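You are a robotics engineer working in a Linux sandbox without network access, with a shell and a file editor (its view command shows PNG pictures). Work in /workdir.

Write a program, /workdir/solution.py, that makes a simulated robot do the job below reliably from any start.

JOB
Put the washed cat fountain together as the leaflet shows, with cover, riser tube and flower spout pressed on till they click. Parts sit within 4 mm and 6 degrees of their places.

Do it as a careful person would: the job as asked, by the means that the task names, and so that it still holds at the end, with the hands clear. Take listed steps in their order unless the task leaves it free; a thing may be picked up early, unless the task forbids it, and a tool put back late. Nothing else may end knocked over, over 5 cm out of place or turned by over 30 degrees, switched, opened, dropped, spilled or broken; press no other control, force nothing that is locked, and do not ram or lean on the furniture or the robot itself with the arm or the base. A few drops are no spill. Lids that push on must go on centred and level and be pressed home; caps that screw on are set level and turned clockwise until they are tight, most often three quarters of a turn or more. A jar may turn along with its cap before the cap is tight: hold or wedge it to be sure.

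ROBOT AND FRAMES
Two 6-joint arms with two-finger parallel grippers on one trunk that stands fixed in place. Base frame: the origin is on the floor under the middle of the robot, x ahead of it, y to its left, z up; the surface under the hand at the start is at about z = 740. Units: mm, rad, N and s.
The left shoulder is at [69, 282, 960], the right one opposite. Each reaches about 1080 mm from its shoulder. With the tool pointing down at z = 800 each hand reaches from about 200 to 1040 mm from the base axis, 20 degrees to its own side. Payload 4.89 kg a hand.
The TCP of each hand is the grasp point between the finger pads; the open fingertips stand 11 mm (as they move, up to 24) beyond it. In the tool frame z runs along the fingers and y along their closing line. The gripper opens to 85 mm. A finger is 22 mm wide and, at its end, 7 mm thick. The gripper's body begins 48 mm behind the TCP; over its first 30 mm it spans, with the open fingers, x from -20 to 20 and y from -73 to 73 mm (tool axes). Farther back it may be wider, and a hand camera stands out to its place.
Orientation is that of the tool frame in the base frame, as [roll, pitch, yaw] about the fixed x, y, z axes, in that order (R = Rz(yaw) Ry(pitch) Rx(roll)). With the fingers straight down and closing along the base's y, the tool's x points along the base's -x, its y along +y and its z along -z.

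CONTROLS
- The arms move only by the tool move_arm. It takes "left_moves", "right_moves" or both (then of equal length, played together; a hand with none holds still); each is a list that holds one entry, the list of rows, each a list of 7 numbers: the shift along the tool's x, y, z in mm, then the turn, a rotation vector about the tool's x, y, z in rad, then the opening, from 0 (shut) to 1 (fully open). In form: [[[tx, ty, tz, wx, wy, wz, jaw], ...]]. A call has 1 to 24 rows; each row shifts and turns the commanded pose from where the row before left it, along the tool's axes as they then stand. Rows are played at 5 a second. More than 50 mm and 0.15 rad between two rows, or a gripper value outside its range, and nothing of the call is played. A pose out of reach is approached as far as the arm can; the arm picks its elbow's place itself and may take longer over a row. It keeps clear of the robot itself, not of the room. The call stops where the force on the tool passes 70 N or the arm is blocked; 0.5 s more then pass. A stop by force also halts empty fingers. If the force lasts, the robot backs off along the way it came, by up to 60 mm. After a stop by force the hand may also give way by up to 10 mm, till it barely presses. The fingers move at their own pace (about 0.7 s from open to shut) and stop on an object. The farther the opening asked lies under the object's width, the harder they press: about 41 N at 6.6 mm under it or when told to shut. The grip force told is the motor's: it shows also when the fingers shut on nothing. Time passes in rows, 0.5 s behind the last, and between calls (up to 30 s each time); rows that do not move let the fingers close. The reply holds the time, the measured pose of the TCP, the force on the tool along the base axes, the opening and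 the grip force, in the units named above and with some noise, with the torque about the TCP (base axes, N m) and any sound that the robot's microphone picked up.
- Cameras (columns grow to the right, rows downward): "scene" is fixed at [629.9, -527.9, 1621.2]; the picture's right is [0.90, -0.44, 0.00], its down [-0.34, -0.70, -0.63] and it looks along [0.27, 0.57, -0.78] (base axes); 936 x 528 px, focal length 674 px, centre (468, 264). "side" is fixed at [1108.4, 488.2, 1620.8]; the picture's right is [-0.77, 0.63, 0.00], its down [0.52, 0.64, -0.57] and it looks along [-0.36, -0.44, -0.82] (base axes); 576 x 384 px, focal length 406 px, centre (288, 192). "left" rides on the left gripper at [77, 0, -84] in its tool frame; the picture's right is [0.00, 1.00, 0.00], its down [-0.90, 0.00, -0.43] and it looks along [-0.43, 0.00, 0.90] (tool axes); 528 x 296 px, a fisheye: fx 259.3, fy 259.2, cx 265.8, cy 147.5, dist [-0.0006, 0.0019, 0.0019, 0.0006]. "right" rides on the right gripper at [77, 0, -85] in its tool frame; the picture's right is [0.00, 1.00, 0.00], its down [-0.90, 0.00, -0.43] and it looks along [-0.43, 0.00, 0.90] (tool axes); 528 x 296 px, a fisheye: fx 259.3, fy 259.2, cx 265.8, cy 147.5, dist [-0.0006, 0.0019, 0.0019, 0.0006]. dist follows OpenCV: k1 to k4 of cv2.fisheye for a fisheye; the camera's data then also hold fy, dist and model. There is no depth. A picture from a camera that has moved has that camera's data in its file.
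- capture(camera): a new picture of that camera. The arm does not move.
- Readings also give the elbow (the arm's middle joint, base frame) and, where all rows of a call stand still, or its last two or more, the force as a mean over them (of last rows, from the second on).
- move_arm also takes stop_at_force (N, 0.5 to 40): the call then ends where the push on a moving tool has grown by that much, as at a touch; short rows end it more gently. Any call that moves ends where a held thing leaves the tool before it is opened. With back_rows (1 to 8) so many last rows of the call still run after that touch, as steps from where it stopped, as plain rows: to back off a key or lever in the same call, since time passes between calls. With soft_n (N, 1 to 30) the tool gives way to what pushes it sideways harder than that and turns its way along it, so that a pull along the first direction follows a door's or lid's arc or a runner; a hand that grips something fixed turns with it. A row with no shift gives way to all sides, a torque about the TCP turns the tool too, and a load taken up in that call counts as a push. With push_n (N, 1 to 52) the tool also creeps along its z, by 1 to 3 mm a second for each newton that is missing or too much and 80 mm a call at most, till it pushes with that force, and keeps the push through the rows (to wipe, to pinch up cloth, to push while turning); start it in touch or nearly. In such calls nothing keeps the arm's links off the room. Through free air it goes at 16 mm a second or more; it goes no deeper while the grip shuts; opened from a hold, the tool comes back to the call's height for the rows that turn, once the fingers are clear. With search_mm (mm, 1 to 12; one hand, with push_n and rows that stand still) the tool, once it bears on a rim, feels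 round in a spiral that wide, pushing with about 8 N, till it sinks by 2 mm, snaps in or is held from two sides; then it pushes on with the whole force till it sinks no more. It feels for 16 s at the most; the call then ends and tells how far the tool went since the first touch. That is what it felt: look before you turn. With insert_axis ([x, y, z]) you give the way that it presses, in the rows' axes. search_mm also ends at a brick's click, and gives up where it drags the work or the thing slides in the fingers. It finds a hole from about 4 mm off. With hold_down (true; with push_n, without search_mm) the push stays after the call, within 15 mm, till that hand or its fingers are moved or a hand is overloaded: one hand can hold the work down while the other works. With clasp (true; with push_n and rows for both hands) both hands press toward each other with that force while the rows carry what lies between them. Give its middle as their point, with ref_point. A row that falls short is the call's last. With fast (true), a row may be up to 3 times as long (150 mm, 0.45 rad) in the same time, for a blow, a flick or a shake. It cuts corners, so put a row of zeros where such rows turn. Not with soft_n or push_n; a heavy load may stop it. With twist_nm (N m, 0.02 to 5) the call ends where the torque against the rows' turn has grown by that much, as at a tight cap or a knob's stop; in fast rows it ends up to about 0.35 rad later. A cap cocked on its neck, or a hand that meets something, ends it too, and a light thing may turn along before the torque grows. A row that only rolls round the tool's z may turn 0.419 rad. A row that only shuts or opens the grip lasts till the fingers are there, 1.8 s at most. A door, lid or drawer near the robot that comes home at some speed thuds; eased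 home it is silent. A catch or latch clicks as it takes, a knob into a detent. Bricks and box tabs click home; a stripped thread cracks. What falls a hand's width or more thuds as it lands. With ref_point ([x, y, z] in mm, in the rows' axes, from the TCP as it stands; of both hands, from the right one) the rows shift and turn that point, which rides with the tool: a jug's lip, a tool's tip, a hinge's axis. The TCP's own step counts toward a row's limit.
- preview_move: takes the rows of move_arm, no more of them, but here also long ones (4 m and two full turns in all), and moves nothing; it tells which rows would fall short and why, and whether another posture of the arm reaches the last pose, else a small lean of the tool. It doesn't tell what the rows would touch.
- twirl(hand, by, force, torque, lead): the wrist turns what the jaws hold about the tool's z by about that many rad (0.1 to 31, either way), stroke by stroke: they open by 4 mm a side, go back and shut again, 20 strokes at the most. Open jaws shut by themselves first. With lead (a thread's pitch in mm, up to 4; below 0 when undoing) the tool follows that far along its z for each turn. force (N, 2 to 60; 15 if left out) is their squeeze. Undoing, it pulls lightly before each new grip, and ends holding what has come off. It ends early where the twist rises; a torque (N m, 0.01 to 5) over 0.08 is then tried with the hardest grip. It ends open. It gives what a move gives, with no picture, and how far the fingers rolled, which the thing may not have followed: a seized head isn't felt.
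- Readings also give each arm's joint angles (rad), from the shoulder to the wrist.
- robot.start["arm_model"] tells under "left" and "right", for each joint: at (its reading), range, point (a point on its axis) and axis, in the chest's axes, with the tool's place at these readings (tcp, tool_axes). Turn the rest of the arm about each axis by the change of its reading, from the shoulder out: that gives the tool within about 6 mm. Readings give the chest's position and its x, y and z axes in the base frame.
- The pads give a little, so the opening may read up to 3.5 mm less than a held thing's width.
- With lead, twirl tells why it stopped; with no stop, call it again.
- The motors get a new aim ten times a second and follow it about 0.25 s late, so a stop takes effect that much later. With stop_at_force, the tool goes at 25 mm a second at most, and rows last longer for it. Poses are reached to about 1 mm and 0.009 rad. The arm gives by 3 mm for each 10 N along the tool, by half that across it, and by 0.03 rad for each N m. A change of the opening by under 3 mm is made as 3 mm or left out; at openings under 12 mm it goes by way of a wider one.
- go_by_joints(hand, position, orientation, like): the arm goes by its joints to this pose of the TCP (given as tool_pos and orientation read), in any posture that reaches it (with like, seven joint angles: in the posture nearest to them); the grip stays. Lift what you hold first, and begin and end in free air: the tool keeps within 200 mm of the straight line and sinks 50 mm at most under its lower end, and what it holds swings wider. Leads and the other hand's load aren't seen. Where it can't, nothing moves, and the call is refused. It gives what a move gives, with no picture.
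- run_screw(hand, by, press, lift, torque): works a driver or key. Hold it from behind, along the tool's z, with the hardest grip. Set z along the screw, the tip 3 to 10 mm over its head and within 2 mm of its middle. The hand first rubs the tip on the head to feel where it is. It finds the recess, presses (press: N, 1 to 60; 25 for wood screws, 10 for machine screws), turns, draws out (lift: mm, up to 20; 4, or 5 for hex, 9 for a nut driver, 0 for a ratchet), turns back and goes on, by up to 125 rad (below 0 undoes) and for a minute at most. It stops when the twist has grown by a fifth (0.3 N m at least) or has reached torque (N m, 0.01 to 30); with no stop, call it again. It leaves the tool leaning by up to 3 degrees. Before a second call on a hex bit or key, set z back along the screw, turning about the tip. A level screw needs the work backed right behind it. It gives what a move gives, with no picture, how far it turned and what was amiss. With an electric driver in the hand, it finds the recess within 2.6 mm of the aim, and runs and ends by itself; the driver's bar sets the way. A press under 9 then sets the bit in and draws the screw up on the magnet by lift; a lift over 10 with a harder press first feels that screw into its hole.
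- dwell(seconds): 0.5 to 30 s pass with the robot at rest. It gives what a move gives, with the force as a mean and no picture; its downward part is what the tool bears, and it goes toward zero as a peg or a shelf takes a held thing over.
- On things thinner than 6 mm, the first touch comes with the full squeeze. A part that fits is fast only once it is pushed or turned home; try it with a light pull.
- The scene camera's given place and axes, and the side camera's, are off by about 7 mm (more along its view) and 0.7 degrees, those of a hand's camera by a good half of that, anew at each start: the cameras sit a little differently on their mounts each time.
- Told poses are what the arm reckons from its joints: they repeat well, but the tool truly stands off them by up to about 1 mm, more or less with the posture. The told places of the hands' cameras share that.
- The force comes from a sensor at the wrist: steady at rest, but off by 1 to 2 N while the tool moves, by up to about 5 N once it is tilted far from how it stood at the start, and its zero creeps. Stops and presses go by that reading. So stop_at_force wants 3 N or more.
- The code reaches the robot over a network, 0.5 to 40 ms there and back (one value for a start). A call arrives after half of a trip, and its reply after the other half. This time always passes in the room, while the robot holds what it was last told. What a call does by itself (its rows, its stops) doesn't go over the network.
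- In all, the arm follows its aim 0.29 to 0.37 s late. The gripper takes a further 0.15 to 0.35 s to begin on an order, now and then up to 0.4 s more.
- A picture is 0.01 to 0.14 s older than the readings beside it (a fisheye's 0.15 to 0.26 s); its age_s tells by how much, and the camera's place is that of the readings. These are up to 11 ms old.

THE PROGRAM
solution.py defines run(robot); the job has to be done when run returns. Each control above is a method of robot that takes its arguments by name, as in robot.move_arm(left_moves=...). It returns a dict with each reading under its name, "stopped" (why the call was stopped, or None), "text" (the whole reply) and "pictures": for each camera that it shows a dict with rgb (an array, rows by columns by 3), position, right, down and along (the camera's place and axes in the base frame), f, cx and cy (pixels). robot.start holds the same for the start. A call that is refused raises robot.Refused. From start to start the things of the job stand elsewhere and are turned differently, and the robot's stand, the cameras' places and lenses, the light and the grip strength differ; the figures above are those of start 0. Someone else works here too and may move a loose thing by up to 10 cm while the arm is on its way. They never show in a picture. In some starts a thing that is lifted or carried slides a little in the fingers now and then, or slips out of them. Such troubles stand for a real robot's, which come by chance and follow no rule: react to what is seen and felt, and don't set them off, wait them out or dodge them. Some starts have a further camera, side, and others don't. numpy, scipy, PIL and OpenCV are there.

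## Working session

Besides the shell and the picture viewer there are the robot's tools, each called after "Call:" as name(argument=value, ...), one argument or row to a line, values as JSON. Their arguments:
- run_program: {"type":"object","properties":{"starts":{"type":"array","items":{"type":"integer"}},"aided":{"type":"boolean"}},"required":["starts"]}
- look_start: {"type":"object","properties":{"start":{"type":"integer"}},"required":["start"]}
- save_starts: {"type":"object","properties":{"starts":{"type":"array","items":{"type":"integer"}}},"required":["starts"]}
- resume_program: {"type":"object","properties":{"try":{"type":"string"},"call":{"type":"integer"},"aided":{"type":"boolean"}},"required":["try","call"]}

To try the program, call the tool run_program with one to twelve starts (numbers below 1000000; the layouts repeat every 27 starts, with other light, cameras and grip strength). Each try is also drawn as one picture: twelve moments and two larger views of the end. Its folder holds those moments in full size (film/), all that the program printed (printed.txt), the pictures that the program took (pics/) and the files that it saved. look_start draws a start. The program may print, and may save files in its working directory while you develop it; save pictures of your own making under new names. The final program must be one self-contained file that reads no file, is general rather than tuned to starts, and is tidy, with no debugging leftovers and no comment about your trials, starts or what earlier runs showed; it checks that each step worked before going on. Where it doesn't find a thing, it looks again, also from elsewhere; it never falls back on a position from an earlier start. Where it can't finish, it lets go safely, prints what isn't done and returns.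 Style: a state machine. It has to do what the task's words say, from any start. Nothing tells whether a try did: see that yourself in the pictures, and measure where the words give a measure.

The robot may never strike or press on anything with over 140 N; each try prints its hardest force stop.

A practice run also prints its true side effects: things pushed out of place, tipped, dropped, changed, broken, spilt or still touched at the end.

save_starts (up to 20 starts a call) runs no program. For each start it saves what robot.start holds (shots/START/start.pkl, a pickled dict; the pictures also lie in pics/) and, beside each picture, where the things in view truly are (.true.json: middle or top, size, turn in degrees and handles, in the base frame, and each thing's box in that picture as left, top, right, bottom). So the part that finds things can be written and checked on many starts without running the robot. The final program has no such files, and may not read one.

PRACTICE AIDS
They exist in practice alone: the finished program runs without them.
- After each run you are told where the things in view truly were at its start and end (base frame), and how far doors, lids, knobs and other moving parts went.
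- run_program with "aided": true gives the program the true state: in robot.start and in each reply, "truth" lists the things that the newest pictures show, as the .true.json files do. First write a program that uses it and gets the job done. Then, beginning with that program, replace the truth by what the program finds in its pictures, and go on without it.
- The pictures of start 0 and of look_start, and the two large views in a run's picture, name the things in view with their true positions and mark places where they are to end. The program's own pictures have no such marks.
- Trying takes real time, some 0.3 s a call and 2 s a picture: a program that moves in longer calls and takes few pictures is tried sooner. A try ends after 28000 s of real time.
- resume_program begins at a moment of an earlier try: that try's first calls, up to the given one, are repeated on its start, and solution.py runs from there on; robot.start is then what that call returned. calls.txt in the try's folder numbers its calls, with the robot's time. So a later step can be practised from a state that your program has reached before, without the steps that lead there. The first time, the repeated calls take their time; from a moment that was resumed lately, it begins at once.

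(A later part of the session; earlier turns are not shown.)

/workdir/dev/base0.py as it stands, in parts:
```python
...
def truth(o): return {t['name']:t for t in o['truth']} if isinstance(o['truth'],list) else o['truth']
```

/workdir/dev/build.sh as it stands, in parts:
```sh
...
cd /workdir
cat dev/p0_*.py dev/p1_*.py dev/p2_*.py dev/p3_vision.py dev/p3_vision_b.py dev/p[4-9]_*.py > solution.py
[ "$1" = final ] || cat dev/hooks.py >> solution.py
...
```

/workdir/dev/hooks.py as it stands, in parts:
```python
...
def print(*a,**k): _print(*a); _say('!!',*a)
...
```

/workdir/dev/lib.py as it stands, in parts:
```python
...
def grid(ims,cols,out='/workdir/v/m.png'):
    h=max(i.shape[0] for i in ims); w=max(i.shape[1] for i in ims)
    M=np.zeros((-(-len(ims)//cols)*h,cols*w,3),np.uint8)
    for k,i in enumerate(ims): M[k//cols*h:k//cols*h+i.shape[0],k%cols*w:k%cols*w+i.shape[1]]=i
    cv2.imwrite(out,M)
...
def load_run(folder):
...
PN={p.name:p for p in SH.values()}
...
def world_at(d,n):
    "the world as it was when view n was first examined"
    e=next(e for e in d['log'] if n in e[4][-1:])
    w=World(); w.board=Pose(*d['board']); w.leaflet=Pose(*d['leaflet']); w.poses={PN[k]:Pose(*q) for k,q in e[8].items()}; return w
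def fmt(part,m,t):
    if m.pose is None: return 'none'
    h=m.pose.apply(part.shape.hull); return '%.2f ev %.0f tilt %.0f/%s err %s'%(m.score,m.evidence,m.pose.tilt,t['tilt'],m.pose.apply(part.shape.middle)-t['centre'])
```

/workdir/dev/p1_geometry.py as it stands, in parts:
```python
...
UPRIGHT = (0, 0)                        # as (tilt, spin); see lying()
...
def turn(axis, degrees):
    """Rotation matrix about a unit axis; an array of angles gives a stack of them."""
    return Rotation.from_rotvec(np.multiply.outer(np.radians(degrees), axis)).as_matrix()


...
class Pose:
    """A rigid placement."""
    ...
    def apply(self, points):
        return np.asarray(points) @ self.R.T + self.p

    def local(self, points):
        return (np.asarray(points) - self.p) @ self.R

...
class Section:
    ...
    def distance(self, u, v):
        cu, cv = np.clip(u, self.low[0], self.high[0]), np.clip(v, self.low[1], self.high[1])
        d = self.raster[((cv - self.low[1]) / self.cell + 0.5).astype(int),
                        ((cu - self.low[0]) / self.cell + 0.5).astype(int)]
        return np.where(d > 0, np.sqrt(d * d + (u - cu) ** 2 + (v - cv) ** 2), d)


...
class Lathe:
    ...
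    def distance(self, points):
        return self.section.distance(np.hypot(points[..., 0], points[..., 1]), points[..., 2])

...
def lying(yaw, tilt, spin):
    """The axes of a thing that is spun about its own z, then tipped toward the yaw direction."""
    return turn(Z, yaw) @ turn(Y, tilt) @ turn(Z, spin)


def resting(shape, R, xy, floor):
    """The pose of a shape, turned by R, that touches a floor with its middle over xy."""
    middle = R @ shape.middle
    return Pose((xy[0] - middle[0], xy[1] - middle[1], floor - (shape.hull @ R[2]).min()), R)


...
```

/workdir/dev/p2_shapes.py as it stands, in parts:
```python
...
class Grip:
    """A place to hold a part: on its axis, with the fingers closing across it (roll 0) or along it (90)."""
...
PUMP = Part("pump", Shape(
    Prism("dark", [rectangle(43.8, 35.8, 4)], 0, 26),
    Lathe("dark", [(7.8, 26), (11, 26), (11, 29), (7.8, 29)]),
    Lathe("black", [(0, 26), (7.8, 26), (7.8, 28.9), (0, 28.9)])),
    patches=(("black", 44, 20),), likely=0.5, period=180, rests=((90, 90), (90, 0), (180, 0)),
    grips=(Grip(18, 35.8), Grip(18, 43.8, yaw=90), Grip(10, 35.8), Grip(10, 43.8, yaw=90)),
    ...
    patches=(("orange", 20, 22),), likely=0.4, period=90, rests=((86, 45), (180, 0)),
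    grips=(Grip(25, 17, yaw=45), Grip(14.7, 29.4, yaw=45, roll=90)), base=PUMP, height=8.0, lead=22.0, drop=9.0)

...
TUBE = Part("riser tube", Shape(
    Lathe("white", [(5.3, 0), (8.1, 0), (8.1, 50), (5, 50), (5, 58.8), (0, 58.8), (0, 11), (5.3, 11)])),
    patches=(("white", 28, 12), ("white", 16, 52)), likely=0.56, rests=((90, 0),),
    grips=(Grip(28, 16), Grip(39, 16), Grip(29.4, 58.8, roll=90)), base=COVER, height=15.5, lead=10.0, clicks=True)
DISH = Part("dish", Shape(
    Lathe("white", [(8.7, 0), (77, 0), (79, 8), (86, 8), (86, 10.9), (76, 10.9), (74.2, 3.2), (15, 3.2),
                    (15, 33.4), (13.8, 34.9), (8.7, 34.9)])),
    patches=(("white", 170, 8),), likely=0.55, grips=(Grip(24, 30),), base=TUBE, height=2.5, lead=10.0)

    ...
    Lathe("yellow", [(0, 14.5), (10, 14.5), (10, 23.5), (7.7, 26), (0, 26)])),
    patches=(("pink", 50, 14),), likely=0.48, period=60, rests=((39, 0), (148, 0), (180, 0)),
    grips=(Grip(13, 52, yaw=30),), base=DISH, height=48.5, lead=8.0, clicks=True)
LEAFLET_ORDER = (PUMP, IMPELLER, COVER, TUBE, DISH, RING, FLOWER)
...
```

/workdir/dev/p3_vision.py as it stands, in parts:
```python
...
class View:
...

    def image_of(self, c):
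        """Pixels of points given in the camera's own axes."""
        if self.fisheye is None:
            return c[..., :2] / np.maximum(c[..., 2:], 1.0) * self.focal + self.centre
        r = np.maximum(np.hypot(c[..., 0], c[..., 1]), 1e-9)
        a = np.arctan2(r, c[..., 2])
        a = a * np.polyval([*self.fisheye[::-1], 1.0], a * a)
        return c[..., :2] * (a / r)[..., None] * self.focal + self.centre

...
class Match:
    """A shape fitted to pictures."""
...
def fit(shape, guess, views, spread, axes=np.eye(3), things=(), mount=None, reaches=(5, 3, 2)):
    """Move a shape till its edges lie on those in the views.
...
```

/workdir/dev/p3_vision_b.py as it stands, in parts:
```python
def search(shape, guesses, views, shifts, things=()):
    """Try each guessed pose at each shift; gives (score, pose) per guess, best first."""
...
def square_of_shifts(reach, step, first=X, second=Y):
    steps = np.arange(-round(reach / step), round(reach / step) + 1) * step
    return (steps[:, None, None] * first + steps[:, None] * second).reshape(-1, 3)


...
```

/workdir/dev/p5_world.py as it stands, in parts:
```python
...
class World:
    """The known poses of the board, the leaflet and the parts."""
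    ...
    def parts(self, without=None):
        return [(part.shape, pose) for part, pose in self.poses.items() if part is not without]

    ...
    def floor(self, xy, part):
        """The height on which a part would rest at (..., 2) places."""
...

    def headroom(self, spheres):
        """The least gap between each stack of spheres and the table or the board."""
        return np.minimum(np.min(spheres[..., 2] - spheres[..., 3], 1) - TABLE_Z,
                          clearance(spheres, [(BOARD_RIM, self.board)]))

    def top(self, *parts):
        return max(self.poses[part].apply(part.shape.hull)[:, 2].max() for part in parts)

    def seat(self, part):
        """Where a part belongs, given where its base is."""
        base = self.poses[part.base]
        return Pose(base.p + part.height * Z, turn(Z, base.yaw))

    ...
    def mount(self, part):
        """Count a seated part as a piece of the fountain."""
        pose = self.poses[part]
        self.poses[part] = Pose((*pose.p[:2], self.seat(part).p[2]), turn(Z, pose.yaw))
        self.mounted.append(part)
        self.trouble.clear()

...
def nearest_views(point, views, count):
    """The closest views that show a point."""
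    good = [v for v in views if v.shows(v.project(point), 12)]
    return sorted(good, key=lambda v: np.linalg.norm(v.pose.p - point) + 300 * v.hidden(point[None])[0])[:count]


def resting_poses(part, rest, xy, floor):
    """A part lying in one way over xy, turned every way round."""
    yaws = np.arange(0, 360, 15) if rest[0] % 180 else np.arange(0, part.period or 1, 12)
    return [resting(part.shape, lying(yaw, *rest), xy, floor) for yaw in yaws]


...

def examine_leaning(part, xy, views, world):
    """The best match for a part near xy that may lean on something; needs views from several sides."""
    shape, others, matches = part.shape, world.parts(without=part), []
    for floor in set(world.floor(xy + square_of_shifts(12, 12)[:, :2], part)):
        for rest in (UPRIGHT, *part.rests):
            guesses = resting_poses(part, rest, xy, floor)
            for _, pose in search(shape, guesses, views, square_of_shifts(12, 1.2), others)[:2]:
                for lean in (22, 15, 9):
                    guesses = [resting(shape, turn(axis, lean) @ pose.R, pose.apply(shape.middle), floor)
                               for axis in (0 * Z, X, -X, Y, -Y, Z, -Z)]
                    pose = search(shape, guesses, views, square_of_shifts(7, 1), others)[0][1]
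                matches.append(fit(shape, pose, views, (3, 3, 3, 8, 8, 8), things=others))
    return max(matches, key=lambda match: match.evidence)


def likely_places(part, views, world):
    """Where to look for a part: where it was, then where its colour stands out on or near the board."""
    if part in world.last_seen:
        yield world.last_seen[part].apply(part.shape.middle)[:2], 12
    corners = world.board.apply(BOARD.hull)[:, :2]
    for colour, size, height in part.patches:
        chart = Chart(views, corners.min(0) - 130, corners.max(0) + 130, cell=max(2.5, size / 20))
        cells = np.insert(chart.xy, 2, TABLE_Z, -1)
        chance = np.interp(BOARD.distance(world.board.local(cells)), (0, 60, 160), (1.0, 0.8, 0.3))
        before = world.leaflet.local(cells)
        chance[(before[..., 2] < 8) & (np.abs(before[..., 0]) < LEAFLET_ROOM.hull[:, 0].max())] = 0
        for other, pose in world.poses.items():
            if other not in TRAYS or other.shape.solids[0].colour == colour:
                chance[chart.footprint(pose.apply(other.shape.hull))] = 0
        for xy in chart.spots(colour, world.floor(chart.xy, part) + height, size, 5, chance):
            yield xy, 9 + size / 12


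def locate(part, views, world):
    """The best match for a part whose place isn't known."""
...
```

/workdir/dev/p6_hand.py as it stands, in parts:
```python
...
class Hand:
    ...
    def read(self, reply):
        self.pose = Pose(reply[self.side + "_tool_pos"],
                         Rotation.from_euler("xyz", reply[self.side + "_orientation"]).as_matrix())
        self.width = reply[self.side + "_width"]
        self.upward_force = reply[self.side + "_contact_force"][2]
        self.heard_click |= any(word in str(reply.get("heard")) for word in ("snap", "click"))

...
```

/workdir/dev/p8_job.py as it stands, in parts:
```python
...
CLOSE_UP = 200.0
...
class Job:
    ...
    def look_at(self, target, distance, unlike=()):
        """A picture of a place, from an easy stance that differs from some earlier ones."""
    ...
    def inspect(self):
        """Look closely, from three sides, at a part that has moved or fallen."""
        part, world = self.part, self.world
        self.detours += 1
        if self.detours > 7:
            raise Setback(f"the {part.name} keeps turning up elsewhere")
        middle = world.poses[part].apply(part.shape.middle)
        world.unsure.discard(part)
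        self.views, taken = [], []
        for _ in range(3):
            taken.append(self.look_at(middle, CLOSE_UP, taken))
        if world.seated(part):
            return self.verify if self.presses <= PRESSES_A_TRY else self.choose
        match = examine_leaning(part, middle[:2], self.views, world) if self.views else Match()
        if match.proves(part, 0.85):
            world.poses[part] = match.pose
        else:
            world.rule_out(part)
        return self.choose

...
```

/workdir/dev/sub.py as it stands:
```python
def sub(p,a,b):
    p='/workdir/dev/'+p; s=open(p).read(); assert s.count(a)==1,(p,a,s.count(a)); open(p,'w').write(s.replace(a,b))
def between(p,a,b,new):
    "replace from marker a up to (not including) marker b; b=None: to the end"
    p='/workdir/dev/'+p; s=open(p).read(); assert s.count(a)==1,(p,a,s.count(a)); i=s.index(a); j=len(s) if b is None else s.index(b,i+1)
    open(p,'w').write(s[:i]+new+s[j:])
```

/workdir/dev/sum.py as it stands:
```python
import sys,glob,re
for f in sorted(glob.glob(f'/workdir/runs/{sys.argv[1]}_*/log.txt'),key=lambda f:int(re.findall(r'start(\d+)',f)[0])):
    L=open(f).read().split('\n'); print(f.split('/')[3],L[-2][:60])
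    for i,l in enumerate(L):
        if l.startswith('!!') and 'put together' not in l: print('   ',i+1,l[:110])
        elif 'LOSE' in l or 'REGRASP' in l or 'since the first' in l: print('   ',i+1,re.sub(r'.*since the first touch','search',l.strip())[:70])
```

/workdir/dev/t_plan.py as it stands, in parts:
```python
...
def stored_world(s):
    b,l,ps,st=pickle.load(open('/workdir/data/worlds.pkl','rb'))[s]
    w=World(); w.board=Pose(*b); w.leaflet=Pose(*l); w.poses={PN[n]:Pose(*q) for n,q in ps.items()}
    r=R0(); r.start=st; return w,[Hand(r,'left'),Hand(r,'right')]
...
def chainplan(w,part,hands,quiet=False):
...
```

```bash
cd /workdir/dev && python sum.py 021; python sum.py 022; sed -n '/CHOOSE \[dish/,$p' ../runs/021_start18/log.txt | head -50 | cut -c1-260
```

```text
021_start18 END t=1134 real 1316 pics 116
    46 LOSE pump
    305 !! carry: the dish left the fingers
    309 LOSE dish
    387 !! find: the dish was not found
    391 LOSE dish
    469 !! find: the dish was not found
    473 LOSE dish
    551 !! find: the dish was not found
    555 LOSE dish
    633 !! find: the dish was not found
    637 LOSE dish
    715 !! find: the dish was not found
    719 LOSE dish
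    765 !! verify: the dish doesn't sit in its place
    769 LOSE dish
    845 !! find: the dish was not found
    849 !! Not fitted: dish, filter ring, flower spout
022_start2 END t=584 real 654 pics 55
    46 plan left grasp [ 10.   35.8   0.  127.5   7.5   0. ] pick [826.   84.
    94 search: [-1.9, 1.6, -4.3]', 'stopped in row 6 (right hand): it sank an
CHOOSE [dish] t=662 real 791 left [769.3   8.  924.6  45.3  -0.2]
    plan right grasp [24.  30.   0.   0.   7.5  0. ] pick [ 890.1 -240.6  788.6    0.    -0.2] cost 0.0 
APPROACH [dish] t=662 real 792 left [769.3   8.  924.6  45.3  -0.2]
      move t=666.4 15 {} p [ 499.8  449.4 1070.9] F [ 0.3 -0.5  1.4] w 60.8 []
      move t=669.9 14 {} p [ 890.2 -240.1  868.5] F [0.8 0.1 1.6] w 43.2 []
    examine [49] dish 0.97 seen 0.92 at [ 890.8 -240.4  749.3] tilt 0.2 yaw -0 ERR [-0.2  0.6 -0.4] tilt 0
      move t=673.3 13 {'stop_at_force': 5.0} p [ 891.1 -240.7  809.8] F [0.  0.1 1.2] w 43.2 []
      move t=674.4 2 {} p [ 891.1 -240.7  809.9] F [-0.1  0.3  1. ] w 43.2 []
    examine [50] dish 1.00 seen 0.86 at [ 890.7 -240.5  749.2] tilt 0.0 yaw 0 ERR [-0.3  0.5 -0.4] tilt 0
GRASP [dish] t=674 real 804 right [ 891.1 -240.7  809.9   -0.3   -0.2]
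      move t=675.9 3 {} p [ 891.1 -240.6  809.9] F [ 0.1 -0.2  0.6] w 43.2 []
      move t=677.6 5 {'stop_at_force': 5.0} p [ 890.5 -240.5  787.8] F [0.  0.5 0.6] w 43.2 []
      move t=679.0 2 {} p [ 890.5 -240.5  787.9] F [-0.2 -0.5  1.6] w 29.6 []
      move t=680.7 5 {} p [ 889.9 -240.2  868.2] F [ 0.5  0.1 -0.8] w 28.9 []
    width 29.6
CARRY [dish] t=681 real 811 right [ 889.9 -240.2  868.2   -0.2   -0.3]
      move t=683.2 9 {} p [ 768.7 -100.5  910.9] F [ 0.5 -0.4  0.1] w 28.9 []
      move t=684.6 6 {} p [768.7   7.  910.1] F [0.2 0.1 0.9] w 0.0 ['stopped in row 5 (right hand): the held thing left the tool; the commanded pose is now the measured one']
!! carry: the dish left the fingers
RECOVER [dish] t=685 real 818 right [768.7   7.  910.1  -0.3  -0. ]
      move t=685.9 3 {} p [768.6   7.3 920. ] F [ 0.  -0.3  0.4] w 0.0 []
      move t=687.7 2 {} p [768.6   7.3 920. ] F [-0.1 -0.3  0.2] w 85.3 []
    LOSE dish
FIND [dish] t=688 real 821 right [768.6   7.3 920.   -0.3   0.1]
      move t=690.8 12 {} p [762.9 -17.1 946.7] F [0.1 0.  0.5] w 85.3 []
    examine [52] dish 0.30 seen 0.97 at [769.8   7.4 799.5] tilt 0.3 yaw -0 ERR [  3.8 127.5  14.8] tilt 30
    examine [52] dish 0.44 seen 0.22 at [762.8  15.8 749.6] tilt 0.0 yaw -0 ERR [ -3.2 135.8 -35. ] tilt 30
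    examine [52] dish 0.37 seen 0.60 at [ 784.5 -101.5  749.6] tilt 0.0 yaw 0 ERR [ 18.4  18.5 -35. ] tilt 30
    examine [52] dish 0.08 seen 0.66 at [ 833.5 -113.5  749.6] tilt 0.1 yaw 0 ERR [ 67.5   6.5 -35. ] tilt 30
    examine [52] dish 0.15 seen 0.76 at [733.7 256.3 749.4] tilt 0.4 yaw 0 ERR [-32.3 376.3 -35.3] tilt 30
    examine [52] dish 0.07 seen 0.52 at [683.7 -60.6 740. ] tilt 0.1 yaw 0 ERR [-82.4  59.4 -44.6] tilt 30
    examine [52] dish 0.07 seen 0.73 at [835.7 -40.2 749.6] tilt 0.0 yaw -0 ERR [ 69.7  79.8 -35. ] tilt 30
      move t=696.5 21 {} p [763.3  30.2 947. ] F [ 0.1 -0.2  1.1] w 85.3 []
    examine [53] dish 0.18 seen 0.97 at [770.3  10.4 799.6] tilt 0.1 yaw 0 ERR [  4.3 130.4  14.9] tilt 30
    examine [52, 53] dish 0.06 seen 0.24 at [769.9   6.4 749.6] tilt 0.1 yaw 0 ERR [  3.9 126.4 -35. ] tilt 30
    examine [52, 53] dish 0.18 seen 0.78 at [ 790.4 -115.   749.5] tilt 0.2 yaw 0 ERR [ 24.4   5.  -35.1] tilt 30
    examine [52, 53] dish 0.15 seen 0.76 at [733.7 256.3 749.4] tilt 0.4 yaw 0 ERR [-32.3 376.3 -35.3] tilt 30
    examine [52, 53] dish 0.04 seen 0.50 at [696.2 -79.8 740. ] tilt 0.0 yaw 0 ERR [-69.8  40.2 -44.6] tilt 30
    examine [52, 53] dish 0.03 seen 0.69 at [ 868.5 -106.3  749.6] tilt 0.0 yaw 0 ERR [102.5  13.7 -34.9] tilt 30
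    examine [52, 53] dish 0.05 seen 0.84 at [828.5 179.7 749.6] tilt 0.0 yaw 0 ERR [ 62.5 299.7 -35. ] tilt 30
      move t=702.9 24 {} p [786.8   6.3 947.2] F [ 0.5 -0.4  0.6] w 85.3 []
      move t=705.1 8 {} p [792.3   0.5 946.8] F [0.2 0.5 1.2] w 85.3 []
    examine [54] dish 0.32 seen 0.98 at [768.5   8.2 799.2] tilt 0.6 yaw 0 ERR [  2.4 128.3  14.3] tilt 30
    examine [52, 53, 54] dish 0.06 seen 0.24 at [769.9   6.4 749.6] tilt 0.1 yaw 0 ERR [  3.9 126.4 -35. ] tilt 30
    examine [52, 53, 54] dish 0.20 seen 0.85 at [ 763.8 -143.1  749.6] tilt 0.1 yaw 0 ERR [ -2.2 -23.1 -35. ] tilt 30
    examine [52, 53, 54] dish 0.05 seen 0.76 at [742.9 271.4 749.5] tilt 0.2 yaw 0 ERR [-23.1 391.4 -35.2] tilt 30
    examine [52, 53, 54] dish 0.07 seen 0.92 at [866.5 230.4 749.6] tilt 0.2 yaw 0 ERR [100.5 350.4 -35.1] tilt 30
    examine [52, 53, 54] dish 0.10 seen 0.71 at [757.9 166.1 749.6] tilt 0.0 yaw -0 ERR [ -8.1 286.1 -35. ] tilt 30
    examine [52, 53, 54] dish 0.05 seen 0.70 at [ 688.1 -143.9  740. ] tilt 0.1 yaw -0 ERR [-77.9 -23.9 -44.7] tilt 30
      move t=711.6 23 {} p [ 501.2 -451.2 1069.5] F [ 1.1  0.4 -0.2] w 85.3 []
```

View /workdir/runs/021_start18/film.png

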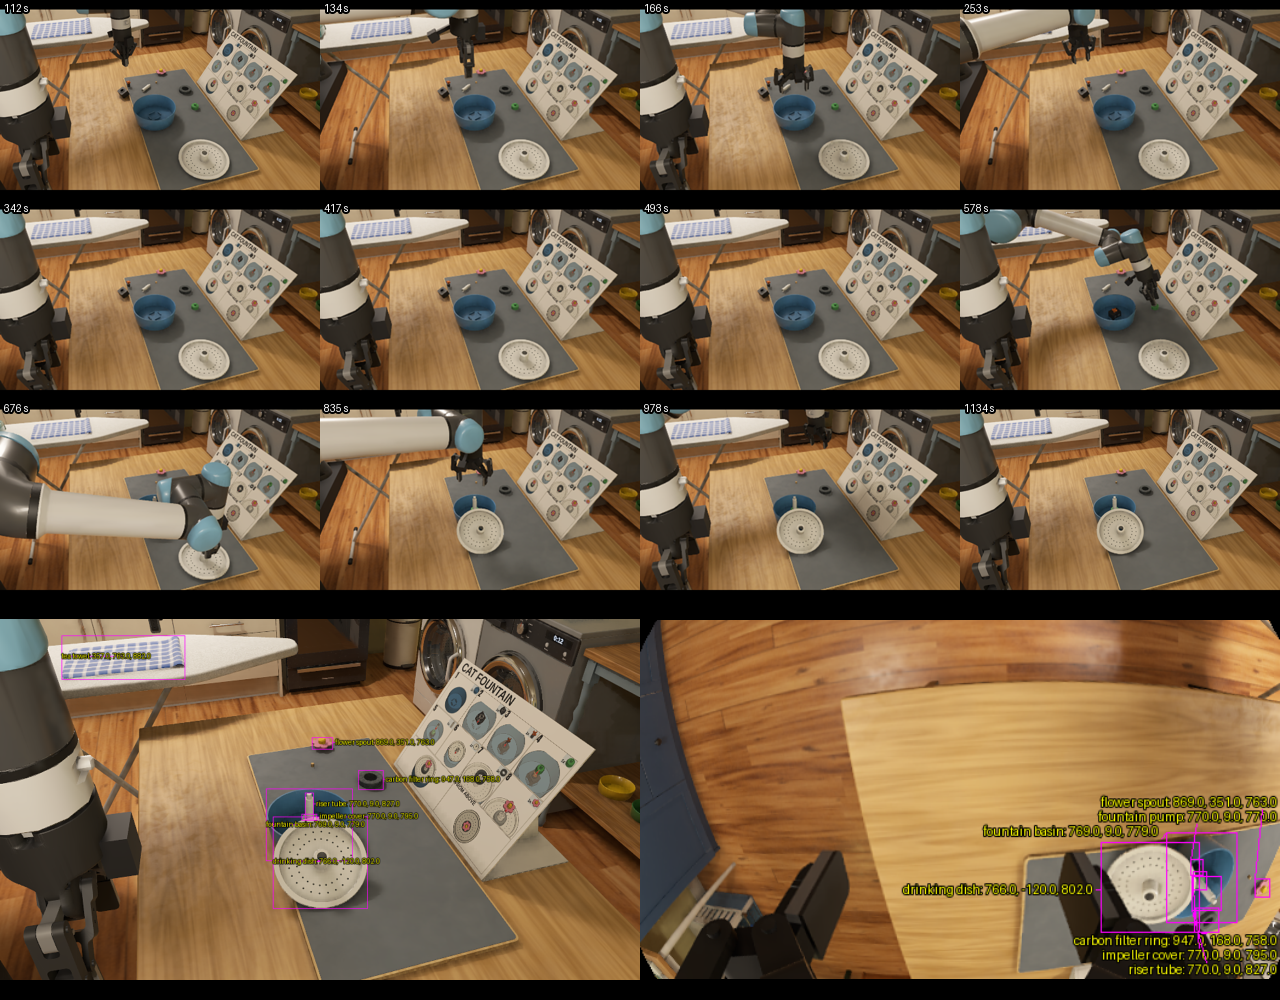

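```bash
cd /workdir/dev && cat t_events.py; for f in ../runs/01[678]_*/log.txt ../runs/02*/log.txt; do echo $f $(sed -n '/GRASP \[dish/,/INSERT/p' $f | grep -o ' w [0-9.]*\|shift \[[^]]*\]' | tail -n +3| tr '\n' ' '); done | cut -c9-; cat > /tmp/a.py <<'EOF'
exec(open('/workdir/dev/lib.py').read())
vs,d=load_run('021_start18')
ims=[cv2.resize(vs[n].rgb.astype(np.uint8)[...,::-1],None,fx=1.2,fy=1.2) for n in (50,51,52,53)]
grid(ims,2)
for n in (50,51,52): print(vs[n].truth['drinking dish'], vs[n].tool.p)
EOF
python /tmp/a.py
```

```text
import pickle,glob,sys,numpy as np
np.set_printoptions(precision=0,suppress=True)
names=['fountain basin','fountain pump','pump impeller','impeller cover','riser tube','drinking dish','carbon filter ring','flower spout']
short=dict(zip(names,['basin','pump','impeller','cover','riser tube','dish','filter ring','flower spout']))
for f in sorted(sum((glob.glob(f'/workdir/runs/{r}_*/dbg.pkl') for r in sys.argv[1:]),[])):
    try: d=pickle.load(open(f,'rb'))
    except Exception as e: continue
    if not d['board']: continue
    bp,bR=d['board']; V=d['views']
    edge=lambda c:np.max(np.abs(((np.array(c)-bp)@bR)[:2])-(350,170))
    for n in names:
        first=None; last=None
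        for v in V:
            if v['load'] and v['load'][0]==short[n]: break
            t=v['truth'].get(n)
            if t: first=first or t; last=t
        if first and np.linalg.norm(np.subtract(first['centre'],last['centre']))>6:
            print(f.split('/')[3],short[n],'moved %.0f'%np.linalg.norm(np.subtract(first['centre'],last['centre'])),'edge %.0f -> %.0f'%(edge(first['centre']),edge(last['centre'])),'z',first['centre'][2],last['centre'][2],'tilt',first['tilt'],last['tilt'])
016_start0/log.txt w 30.0 w 30.0 w 30.0 w 30.0 shift [ 0.3 -0.1 -0.1]
016_start1/log.txt
016_start2/log.txt
016_start22/log.txt w 29.2 w 29.2 w 29.2 w 29.2 shift [ 0.3 -0.3 -0.5]
016_start26/log.txt w 28.4 w 28.4 w 28.4 w 28.4 shift [ 0.4 -0.2 -0.1]
016_start4/log.txt w 29.1 w 29.1 w 29.1 w 29.1 shift [ 0. -0.2 0.1]
016_start6/log.txt
016_start7/log.txt
017_start0/log.txt w 30.0 w 30.0 w 30.0 w 30.0 shift [ 0.3 0.2 -0.1]
017_start1/log.txt w 29.9 w 29.9 w 29.9 w 29.9 shift [ 0.2 0.1 -0.2]
017_start10/log.txt w 29.9 w 29.9 w 29.9 w 29.9 shift [0.5 0. 0.1]
017_start11/log.txt w 30.0 w 30.0 w 30.0 w 30.0 shift [0.3 0.2 0.3]
017_start12/log.txt w 29.2 w 29.2 w 29.2 w 29.2 shift [ 0.2 -0.2 -0. ]
017_start2/log.txt w 28.8 w 28.8 w 28.8 w 28.8 shift [0.4 0. 0.2]
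017_start3/log.txt w 30.0 w 30.0 w 30.0 w 30.0 shift [ 0.5 0.2 -0. ]
017_start5/log.txt w 28.9 w 28.9 w 28.9 w 28.9 shift [ 0. -0.3 -0.2]
017_start6/log.txt w 30.1 w 30.1 w 30.1 w 30.1 shift [0.1 0.6 0.2]
017_start7/log.txt w 28.3 w 28.3 w 28.3 w 28.3 shift [ 0.3 -0. -0.1]
017_start8/log.txt w 28.8 w 28.4 w 28.4 w 28.4 shift [-0.2 -0.5 2.4]
017_start9/log.txt w 30.0 w 30.0 w 30.0 w 30.0 shift [ 0.3 0.3 -0.1]
018_start13/log.txt w 29.7 w 29.7 w 29.7 w 29.7 shift [-0.2 0.1 -0. ]
018_start14/log.txt w 29.6 w 29.6 w 29.6 w 29.6 shift [-0.3 0.3 -0.2]
018_start15/log.txt
018_start16/log.txt
018_start17/log.txt w 29.1 w 29.1 w 29.1 w 29.1 shift [-0.1 -0. -0.2]
018_start18/log.txt
018_start19/log.txt
018_start20/log.txt
018_start21/log.txt
018_start23/log.txt
018_start24/log.txt w 29.3 w 29.3 w 29.3 w 29.3 shift [ 0.3 0.6 -0.3]
018_start4/log.txt w 29.1 w 29.1 w 29.1 w 29.1 shift [-0.1 0.2 -0.5]
020_start2/log.txt w 28.8 w 28.8 w 28.8 w 28.8 shift [ 0.1 -0.2 -0.2]
021_start18/log.txt w 29.6 w 28.9 w 28.9 w 0.0 w 0.0 w 85.3 w 85.3 w 85.3 w 85.3 w 85.3 w 85.3 w 60.8 w 60.8 w 60.8 w 60.8 w 60.8 w 60.8 w 60.8 w 85.3 w 85.3 w 85.3 w 85.3 w 85.3 w 85.3 w 85.3 w 85.3 w 60.8 w 60.8 w 60.8 w 60.8 w 60.8 w 60.8 w 60.8 w 85.3 w 85.3 w 85.3 w 85.3 w 85.3 w 85.3 w 85.3 w 85.3 w 85.3 w 60.8 w 60.8 w 60.8 w 60.8 w 60.8 w 60.8 w 85.3 w 85.3 w 85.3 w 85.3 w 85.3 w 85.3 w 85.3 w 85.3 w 60.8 w 60.8 w 60.8 w 60.8 w 60.8 w 60.8 w 60.8 w 85.3 w 85.3 w 85.3 w 85.3 w 85.3 w 85.3 w 85.3 w 85.3 w 60.8 w 60.8 w 60.8 w 60.8 w 60.8 w 60.8 w 60.8 w 85.3 w 85.3 w 85.3 w 85.3 w 85.3 w 85.3 w 85.3 w 85.3 w 60.8 w 60.8 w 60.8 w 60.8 w 60.8 w 60.8 w 60.8 w 60.8 w 60.8 w 60.8 w 60.8 w 85.3 w 85.3 w 85.3 w 85.3 w 85.3 w 85.3 w 85.3 w 85.3 w 85.3 w 85.3 w 85.3 w 85.3 w 85.3 w 85.3
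022_start2/log.txt w 28.8 w 28.8 w 28.8 w 28.8 shift [ 0.7 -0.2 -0.4]
{'name': 'drinking dish', 'centre': [891.0, -241.0, 767.0], 'size': [172.0, 172.0, 35.0], 'yaw': -153.0, 'tilt': 0, 'foot_top_z': [750.0, 785.0]} [ 891.1 -240.7  809.9]
{'name': 'drinking dish', 'centre': [769.0, -101.0, 890.0], 'size': [172.0, 172.0, 35.0], 'yaw': -147.0, 'tilt': 0, 'foot_top_z': [872.0, 908.0]} [ 768.7 -100.5  910.9]
{'name': 'drinking dish', 'centre': [766.0, -120.0, 802.0], 'size': [172.0, 172.0, 35.0], 'yaw': -151.0, 'tilt': 30, 'foot_top_z': [728.0, 877.0]} [762.9 -17.1 946.7]
```

View /workdir/v/m.png

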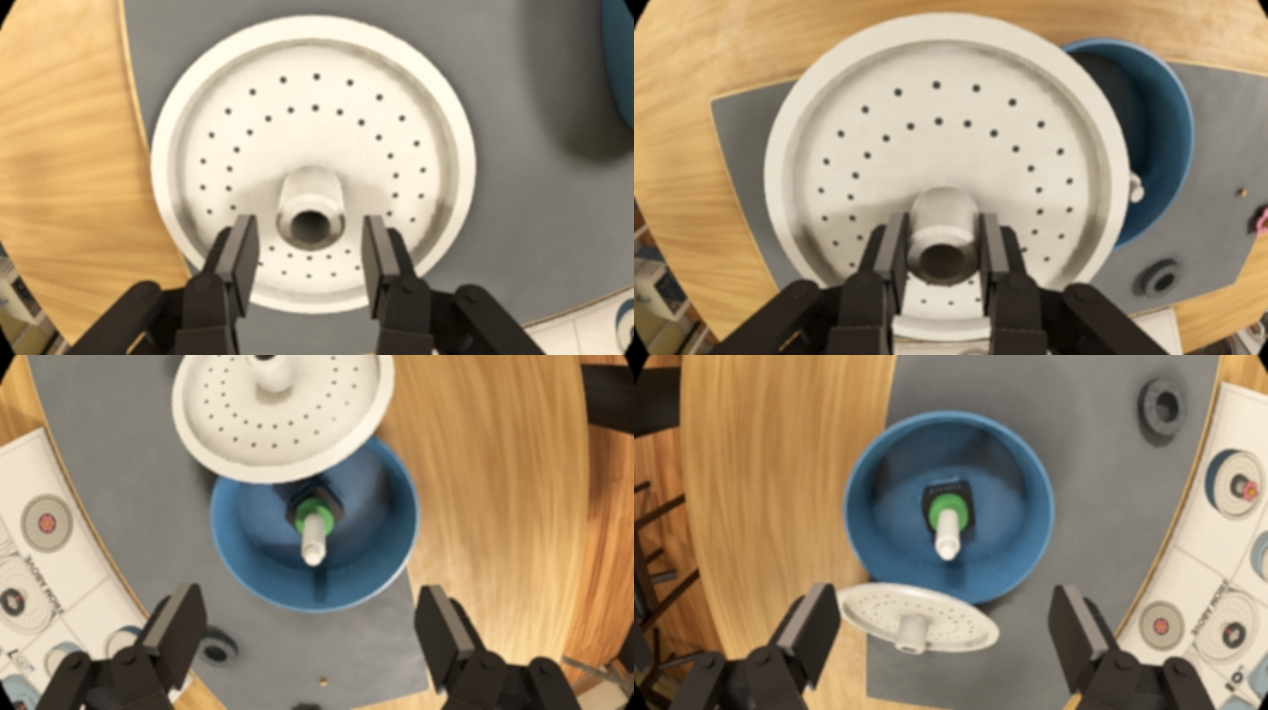

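```bash
cd /workdir/dev && cat t_mc.py t_flip.py t_worlds.py; grep -h 'in hand' ../runs/01[678]_*/log.txt ../runs/02*/log.txt | wc -l; grep 'in hand' ../runs/01[78]_*/log.txt ../runs/02*/log.txt | python -c "
import sys,re,numpy as np
for l in sys.stdin:
    s=np.array(re.search(r'shift \[([^]]*)\]',l)[1].split(),float)
    if np.linalg.norm(s)>1.6: print(l.split('/')[2],l.split('in hand')[1][:60])
"; grep 'left the fingers' ../runs/0*/log.txt | cut -c9-
```

```text
exec(open('/workdir/dev/t_plan.py').read())
W=pickle.load(open('/workdir/data/worlds.pkl','rb'))
def case(seed,kinds):
    rng=np.random.default_rng(seed); s=rng.integers(27); b,l,ps,st=W[s]
    w=World(); w.board=Pose(*b); w.leaflet=Pose(*l); w.poses={PN[n]:Pose(*q) for n,q in ps.items()}
    r=R0(); r.start=st; hands=[Hand(r,'left'),Hand(r,'right')]
    part=kinds[rng.integers(len(kinds))]
    for p in LEAFLET_ORDER[:LEAFLET_ORDER.index(part)]: w.poses[p]=w.seat(p); w.mount(p)
    rests=(UPRIGHT,*part.rests) if part is PUMP else part.rests[:1] if part in (IMPELLER,TUBE) else [UPRIGHT]
    tilt,spin=rests[rng.integers(len(rests))]; xy0=w.poses[part].apply(part.shape.middle)[:2]
    while True:
        xy=xy0+rng.uniform(0,95)*unit(rng.normal(size=2)); yaw=rng.uniform(-180,180)
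        P=resting(part.shape,lying(yaw,tilt,spin),xy,float(w.floor(xy,part)))
        sp=Load(part,P,0).spheres(); sp[:,3]=0
        if clearance(sp[None],w.obstacles(part))[0]>5 and (part is PUMP or np.linalg.norm(xy-w.poses[BASIN].p[:2])>86): break
    w.poses[part]=P
    return s,w,part,hands,xy,yaw,tilt
if sys.argv[0].endswith('t_mc.py'):
  kinds=[PUMP,PUMP,IMPELLER,TUBE,TUBE,COVER,RING,FLOWER,DISH]
  for seed in (range(int(sys.argv[1]),int(sys.argv[2])) if len(sys.argv)==3 else map(int,sys.argv[1:])):
    s,w,part,hands,xy,yaw,tilt=case(seed,kinds); t0=time.time()
    d=np.linalg.norm(xy-w.poses[BASIN].p[:2]); lf=w.leaflet.local(np.r_[xy,755])
    print(seed,'s%d'%s,xy.round(),'tilt %d yaw %.0f basin %.0f leaf %.0f/%.0f'%(tilt,yaw,d,lf[0],lf[2]),chainplan(w,part,hands),'t%.0f'%(time.time()-t0),flush=True)
exec(open('/workdir/dev/t_plan.py').read())
rng=np.random.default_rng(int(sys.argv[1]))
for s in map(int,sys.argv[1:]):
    w,hands=truth_world(s)
    for part in LEAFLET_ORDER:
        xy=w.poses[part].apply(part.shape.middle)[:2]
        for tilt,spin in part.rests:
            t0=time.time(); yaw=rng.uniform(-180,180)
            w.poses[part]=resting(part.shape,lying(yaw,tilt,spin),xy,float(w.floor(xy,part)))
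            print(s,(tilt,spin),'yaw %.0f'%yaw,chainplan(w,part,hands),'t%.0f'%(time.time()-t0),flush=True)
        w.poses[part]=w.seat(part); w.mount(part)
exec(open('/workdir/dev/t_plan.py').read())
out={}
for s in range(27):
    w,h=truth_world(s); out[s]=((w.board.p,w.board.R),(w.leaflet.p,w.leaflet.R),{p.name:(q.p,q.R) for p,q in w.poses.items()},{k:v for k,v in h[0].robot.start.items() if k!='pictures'})
pickle.dump(out,open('/workdir/data/worlds.pkl','wb'))
199
017_start6  True shift [1.1 0.5 1.6] turn [0.1 4.4 0.1] ERR [ 0.2 -1.7 
017_start8  True shift [-0.2 -0.5  2.4] turn [ 0.3  0.3 -0. ] ERR [ 0.1
018_start17  True shift [-1.4  0.2  4.8] turn [-0.1 -3.6  0.2] ERR [ 1.2
018_start19  True shift [-0.2 -0.1  2. ] turn [-0.1 -0.2 -0. ] ERR [ 0.3
018_start20  True shift [-0.3  0.1  1.9] turn [0.  0.8 0.5] ERR [0.  0.3
018_start4  True shift [-0.3 -0.2  2.3] turn [ 0.1  0.3 -0.2] ERR [ 1.4
018_start4  True shift [1.5 0.3 2. ] turn [-0.1  5.8 -1.1] ERR [ 0.5  1
020_start2  True shift [-2.9 -0.3  2.3] turn [-0.1  7.8  0.4] ERR [ 0.7
020_start2  True shift [-2.7 -0.3  5. ] turn [-0.1 -7.1  0.3] ERR [-0.9
020_start2  True shift [ 2.   0.1 -8. ] turn [ 0.1  6.3 -0.5] ERR [ -0.
014_start6/log.txt:!! grasp: the pump left the fingers
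015_start0/log.txt:!! grasp: the pump left the fingers
016_start2/log.txt:!! grasp: the pump left the fingers
016_start7/log.txt:!! grasp: the pump left the fingers
017_start8/log.txt:!! grasp: the pump left the fingers
018_start18/log.txt:!! grasp: the pump left the fingers
021_start18/log.txt:!! carry: the dish left the fingers
```

```bash
cd /workdir/dev && cat t_plan.py; (timeout 500 python t_flip.py 3 > /tmp/f3.txt & timeout 500 python t_flip.py 13 > /tmp/f13.txt; wait); cut -c1-230 /tmp/f3.txt /tmp/f13.txt
```

```text
exec(open('/workdir/dev/lib.py').read())
class R0: pass
def truth_world(s):
    st,log,T=pickle.load(open(f'/workdir/data/survey{s}.pkl','rb'))
    w=World(); b=T['drying board']; w.board=Pose([*b['centre'][:2],740],turn(Z,b['yaw']))
    t=T.get('cat fountain leaflet'); 
    w.leaflet=Pose(np.array(t['centre'])+turn(Z,t['yaw'])@[0,-20,0],turn(Z,t['yaw'])@turn(X,60)) if t else w.board@resting(LEAFLET,turn(X,60),(0,262),0)
    vs,_,M=load_survey(s)
    for part in PLAINEST_FIRST:
        t=T[TN[part]]; c=np.array(t['centre'])
        if t['tilt']>20:
            for cc in ('left','right'):
                for it in range(2): fit(BOARD,w.board,[v for v in vs if v.mount is M[cc]],[.1,.1,.1,.01,.01,.3],mount=M[cc],reaches=(8,4,3))
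            w.poses[part]=resting(part.shape,examine(part,c[:2],6,vs,w).pose.R,c[:2],float(w.floor(c[:2],part)))
        else: w.poses[part]=Pose([*c[:2],749.6 if t['foot_top_z'][0]>745 else 740],turn(Z,t['yaw']))
    r=R0(); r.start=st
    return w,[Hand(r,'left'),Hand(r,'right')]
def stored_world(s):
    b,l,ps,st=pickle.load(open('/workdir/data/worlds.pkl','rb'))[s]
    w=World(); w.board=Pose(*b); w.leaflet=Pose(*l); w.poses={PN[n]:Pose(*q) for n,q in ps.items()}
    r=R0(); r.start=st; return w,[Hand(r,'left'),Hand(r,'right')]
def describe(w,part,pl):
    st,_=grasp_stances(w.poses[part],pl.grasp); return '%s p%.0f d%.0f r%.0f c%.1f'%(pl.hand.side[0],st[4],pl.grasp[4],pl.grasp[5],pl.cost)
def chainplan(w,part,hands,quiet=False):
    out=[]
    for k in range(4):
        pl=plan_fitting(part,hands,w)
        if pl: return '.' if quiet and not k and pl.cost<3 and not pl.grasp[5] else part.name[:3]+' '+' > '.join(out+['fit '+describe(w,part,pl)])
        pl=plan_regrasp(part,hands,w)
        if not pl: break
        out.append(describe(w,part,pl)+' to %.0f'%pl.goal.tilt); w.poses[part]=pl.goal
    return part.name[:3]+' '+' > '.join(out+['NONE'])
if __name__=='__main__' and sys.argv[0].endswith('t_plan.py'):
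  for s in map(int,sys.argv[1:]):
    w,hands=stored_world(s); out=[]; t0=time.time()
    for part in LEAFLET_ORDER:
        out.append(chainplan(w,part,hands,True)); w.poses[part]=w.seat(part); w.mount(part)
    print(s,' | '.join(out),'t%.0f'%(time.time()-t0),flush=True)
3 (90, 90) yaw -149 pum fit r p52 d4 r0 c4.5 t0
3 (90, 0) yaw -95 pum fit l p-52 d4 r0 c4.5 t0
3 (180, 0) yaw 108 pum l p45 d8 r0 c2.7 to 90 > fit r p-60 d4 r0 c4.5 t7
3 (86, 45) yaw 30 imp fit l p-33 d2 r0 c4.3 t1
3 (180, 0) yaw -146 imp NONE t46
3 (90, 0) yaw -24 cov l p15 d8 r0 c1.3 to 90 > fit l p52 d2 r0 c5.1 t4
3 (137, 0) yaw -8 cov NONE t30
3 (180, 0) yaw -122 cov l p38 d8 r0 c3.4 to 90 > fit l p52 d2 r0 c5.1 t7
3 (90, 0) yaw 84 ris fit l p-22 d3 r0 c4.4 t2
3 (90, 0) yaw -139 fil fit l p-45 d0 r0 c5.5 t1
3 (39, 0) yaw -39 flo NONE t0
3 (148, 0) yaw 6 flo NONE t40
3 (180, 0) yaw -25 flo l p15 d8 r0 c2.4 to 148 > NONE t120
13 (90, 90) yaw 131 pum fit r p-60 d4 r0 c4.5 t0
13 (90, 0) yaw 128 pum fit r p52 d4 r0 c4.5 t0
13 (180, 0) yaw 112 pum l p52 d8 r0 c2.7 to 90 > fit r p52 d4 r0 c4.5 t8
13 (86, 45) yaw -86 imp fit l p-49 d0 r0 c4.4 t1
13 (180, 0) yaw -152 imp NONE t42
13 (90, 0) yaw 161 cov l p0 d8 r0 c0.0 to 90 > fit r p52 d2 r0 c5.1 t4
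13 (137, 0) yaw 41 cov l p-2 d0 r0 c4.3 to 90 > fit l p-60 d3 r0 c5.1 t6
13 (180, 0) yaw -179 cov l p-52 d8 r0 c4.0 to 90 > fit r p52 d2 r0 c5.1 t9
13 (90, 0) yaw 148 ris fit l p37 d0 r0 c4.9 t1
13 (90, 0) yaw 175 fil fit l p52 d2 r0 c5.0 t0
13 (39, 0) yaw -77 flo NONE t0
13 (148, 0) yaw 113 flo NONE t37
13 (180, 0) yaw -150 flo l p15 d8 r0 c2.4 to 148 > NONE t108
```

```bash
cd /workdir/dev && cat > /tmp/e.py <<'EOF'
exec(open('/workdir/dev/sub.py').read())
sub('p2_shapes.py','rests=((39, 0), (148, 0), (180, 0)),','rests=((42, 30), (145, 30), (180, 0)),')
sub('p2_shapes.py','''    grips=(Grip(25, 17, yaw=45), Grip(14.7, 29.4, yaw=45, roll=90)), base=PUMP, height=8.0, lead=22.0, drop=9.0)''',
'''    grips=(Grip(25, 17, yaw=45), Grip(14.7, 29.4, yaw=45, roll=90), Grip(9, 13.6, yaw=45)),
    base=PUMP, height=8.0, lead=22.0, drop=9.0)''')
EOF
python /tmp/e.py; cat > t_flip.py <<'EOF'
exec(open('/workdir/dev/t_plan.py').read())
rng=np.random.default_rng(int(sys.argv[2]))
for s in map(int,sys.argv[2:]):
    w,hands=stored_world(s)
    for part in LEAFLET_ORDER:
        xy=w.poses[part].apply(part.shape.middle)[:2]
        for tilt,spin in part.rests if part.name[:3] in sys.argv[1] else ():
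            t0=time.time(); yaw=rng.uniform(-180,180)
            w.poses[part]=resting(part.shape,lying(yaw,tilt,spin),xy,float(w.floor(xy,part)))
            print(s,(tilt,spin),'yaw %.0f'%yaw,chainplan(w,part,hands),'t%.0f'%(time.time()-t0),flush=True)
        w.poses[part]=w.seat(part); w.mount(part)
EOF
(timeout 500 python t_flip.py imp,flo 3 5 > /tmp/f3.txt & timeout 500 python t_flip.py imp,flo 13 15 > /tmp/f13.txt; wait); cut -c1-230 /tmp/f3.txt /tmp/f13.txt
```

```text
3 (86, 45) yaw -149 imp fit r p33 d2 r0 c4.3 t2
3 (180, 0) yaw -95 imp l p52 d-2 r0 c5.1 to 86 > fit l p48 d0 r0 c4.3 t10
3 (42, 30) yaw 108 flo fit l p-20 d8 r0 c0.7 t1
3 (145, 30) yaw 30 flo l p33 d8 r0 c4.9 to 42 > fit l p-20 d8 r0 c0.7 t5
3 (180, 0) yaw -146 flo l p-15 d8 r0 c0.5 to 145 > fit l p-70 d8 r0 c6.7 t13
5 (86, 45) yaw -24 imp fit l p-26 d3 r0 c4.5 t1
5 (180, 0) yaw -8 imp l p53 d-2 r0 c5.3 to 86 > fit r p48 d0 r0 c4.3 t9
5 (42, 30) yaw -122 flo fit l p-20 d8 r0 c0.7 t1
5 (145, 30) yaw 84 flo fit l p-70 d8 r0 c7.3 t1
5 (180, 0) yaw -139 flo l p15 d8 r0 c0.5 to 145 > fit l p-70 d8 r0 c6.7 t12
13 (86, 45) yaw 131 imp fit l p33 d2 r0 c4.4 t1
13 (180, 0) yaw 128 imp l p-68 d2 r0 c5.5 to 86 > fit r p33 d2 r0 c4.3 t10
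13 (42, 30) yaw 112 flo fit l p-20 d8 r0 c0.7 t0
13 (145, 30) yaw -86 flo l p-3 d8 r0 c0.2 to 145 > fit l p-70 d8 r0 c6.7 t11
13 (180, 0) yaw -152 flo l p15 d8 r0 c0.5 to 145 > fit l p-70 d8 r0 c6.7 t11
15 (86, 45) yaw 161 imp fit l p33 d2 r0 c4.3 t1
15 (180, 0) yaw 41 imp l p53 d-2 r0 c5.2 to 86 > fit l p33 d2 r0 c4.3 t9
15 (42, 30) yaw -179 flo fit l p20 d8 r0 c0.6 t1
15 (145, 30) yaw 148 flo l p48 d8 r0 c3.8 to 42 > fit l p20 d8 r0 c0.6 t4
15 (180, 0) yaw 175 flo l p15 d8 r0 c0.5 to 145 > fit l p-70 d8 r0 c6.7 t12
```

```bash
cd /workdir/dev && cat > /tmp/e.py <<'EOF'
exec(open('/workdir/dev/sub.py').read())
sub('p3_vision.py','''    def image_of(self, c):''','''    def coarser(self, times):
        """The same view with larger pixels."""
        view = copy.copy(self)
        view.rgb = cv2.resize(self.rgb, None, fx=1 / times, fy=1 / times, interpolation=cv2.INTER_AREA)
        view.soft, view.tones = cv2.GaussianBlur(view.rgb, (0, 0), 0.7), {}
        view.focal, view.centre = self.focal / times, (self.centre + 0.5) / times - 0.5
        return view

    def image_of(self, c):''')
between('p5_world.py','def examine_leaning(','def likely_places(','''def examine_leaning(part, xy, views, world):
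    """The best match for a part near xy that may lean or lie on something; needs views from several sides."""
    shape, others, matches = part.shape, world.parts(without=part), [Match()]
    scale = max(1.0, shape.radius / 30)
    coarse = [view.coarser(scale) for view in views]
    spread = (3 * scale, 3 * scale, 3 * scale, 8, 8, 8)
    for floor in world.supports(xy, part) if views else ():
        for rest in (UPRIGHT, *part.rests):
            guesses = resting_poses(part, rest, xy, floor)
            for _, pose in search(shape, guesses, coarse, scale * square_of_shifts(12, 1.2), others)[:2]:
                for lean in (22, 15, 9):
                    guesses = [resting(shape, turn(axis, lean) @ pose.R, pose.apply(shape.middle), floor)
                               for axis in (0 * Z, X, -X, Y, -Y, Z, -Z)]
                    pose = search(shape, guesses, coarse, scale * square_of_shifts(7, 1), others)[0][1]
                pose = fit(shape, pose, coarse, spread, things=others).pose
                matches.append(fit(shape, pose, views, spread, things=others, reaches=(4, 2)))
    return max(matches, key=lambda match: match.evidence)


''')
sub('p5_world.py','''    def headroom(self, spheres):''','''    def supports(self, xy, part):
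        """The heights of the floors and of the other parts' tops on which a part near xy could lie."""
        around = np.r_[xy, 0] + square_of_shifts(0.5 * part.shape.radius, 3)
        heights = set(self.floor(around[:, :2], part))
        for other, pose in self.poses.items():
            if other is not part and other.shape.distance(pose.local(around + self.top(other) * Z)).min() < 4:
                heights.add(self.top(other))
        return heights

    def headroom(self, spheres):''')
sub('p8_job.py','''        match = examine_leaning(part, middle[:2], self.views, world) if self.views else Match()
''','''        match = examine_leaning(part, middle[:2], self.views, world)
''')
sub('p8_job.py','''self.look_at(middle, CLOSE_UP, taken))''','''self.look_at(middle, max(CLOSE_UP, 3 * part.shape.radius), taken))''')
sub('p2_shapes.py','''    patches=(("white", 170, 8),), likely=0.55, grips=(Grip(24, 30),), base=TUBE, height=2.5, lead=10.0)''',
'''    patches=(("white", 170, 8), ("white", 170, 60)), likely=0.55,
    grips=(Grip(24, 30),), base=TUBE, height=2.5, lead=10.0)''')
EOF
python /tmp/e.py; cat > /tmp/a.py <<'EOF'
exec(open('/workdir/dev/lib.py').read())
vs,d=load_run('021_start18')
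w=world_at(d,53); t=vs[53].truth['drinking dish']
print([(v.n,v.tool.p.round()) for v in vs[52:62]])
w.last_seen[DISH]=Pose((768,7,880))
m=locate(DISH,vs[52:61],w); print(fmt(DISH,m,t))
for xy in ([763.8,-143.1],[790,-115],[784,-101],[740,-90]):
    t0=time.time()
    V=nearest_views(np.array([766,-120,802.]),vs[52:61],3)
    m=examine_leaning(DISH,np.array(xy),V,w); print([v.n for v in V],w.supports(np.array(xy),DISH),fmt(DISH,m,t),m.seen,time.time()-t0)
vs,d=load_run('021_start18')
for e in d['log']:
    if e[0]=='leaning' and e[1]=='pump':
        w=World(); w.board=Pose(*d['board']); w.leaflet=Pose(*d['leaflet']); w.poses={PN[k]:Pose(*q) for k,q in e[8].items()}
        t0=time.time(); V=[vs[n] for n in e[4]]; m=examine_leaning(PUMP,e[2],V,w); print(w.supports(e[2],PUMP),e[6],fmt(PUMP,m,V[-1].truth['fountain pump']),time.time()-t0)
EOF
python /tmp/a.py
```

```text
[(52, array([763., -17., 947.])), (53, array([763.,  30., 947.])), (54, array([792.,   0., 947.])), (55, array([709., 278., 947.])), (56, array([937., 280., 947.])), (57, array([765., -12., 947.])), (58, array([914.,  60., 935.])), (59, array([ 739., -200.,  936.])), (60, array([ 935., -279.,  934.])), (61, array([762., -17., 946.]))]
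0.21 ev -38 tilt 0/30 err [ 18.77  13.7  -34.84]
[59, 57, 54] {np.float64(749.6)} 0.95 ev 221 tilt 30/30 err [-0.26  0.25 -0.08] 0.7472482927841715 1.042180061340332
[59, 57, 54] {np.float64(749.6), np.float64(807.6002779082613)} 0.95 ev 221 tilt 30/30 err [-0.26  0.25 -0.09] 0.7472482927841715 2.1860275268554688
[59, 57, 54] {np.float64(749.6), np.float64(807.6002779082613)} 0.95 ev 221 tilt 30/30 err [-0.26  0.25 -0.08] 0.7472482927841715 2.2664623260498047
[59, 57, 54] {np.float64(740.0), np.float64(749.6), np.float64(807.6002779082613)} 0.95 ev 221 tilt 30/30 err [-0.26  0.25 -0.08] 0.7472482927841715 3.464381456375122
{np.float64(740.0)} 0.6382094734977214 0.64 ev 114 tilt 19/21 err [ 0.17 -0.28 -0.36] 13.472935199737549
```

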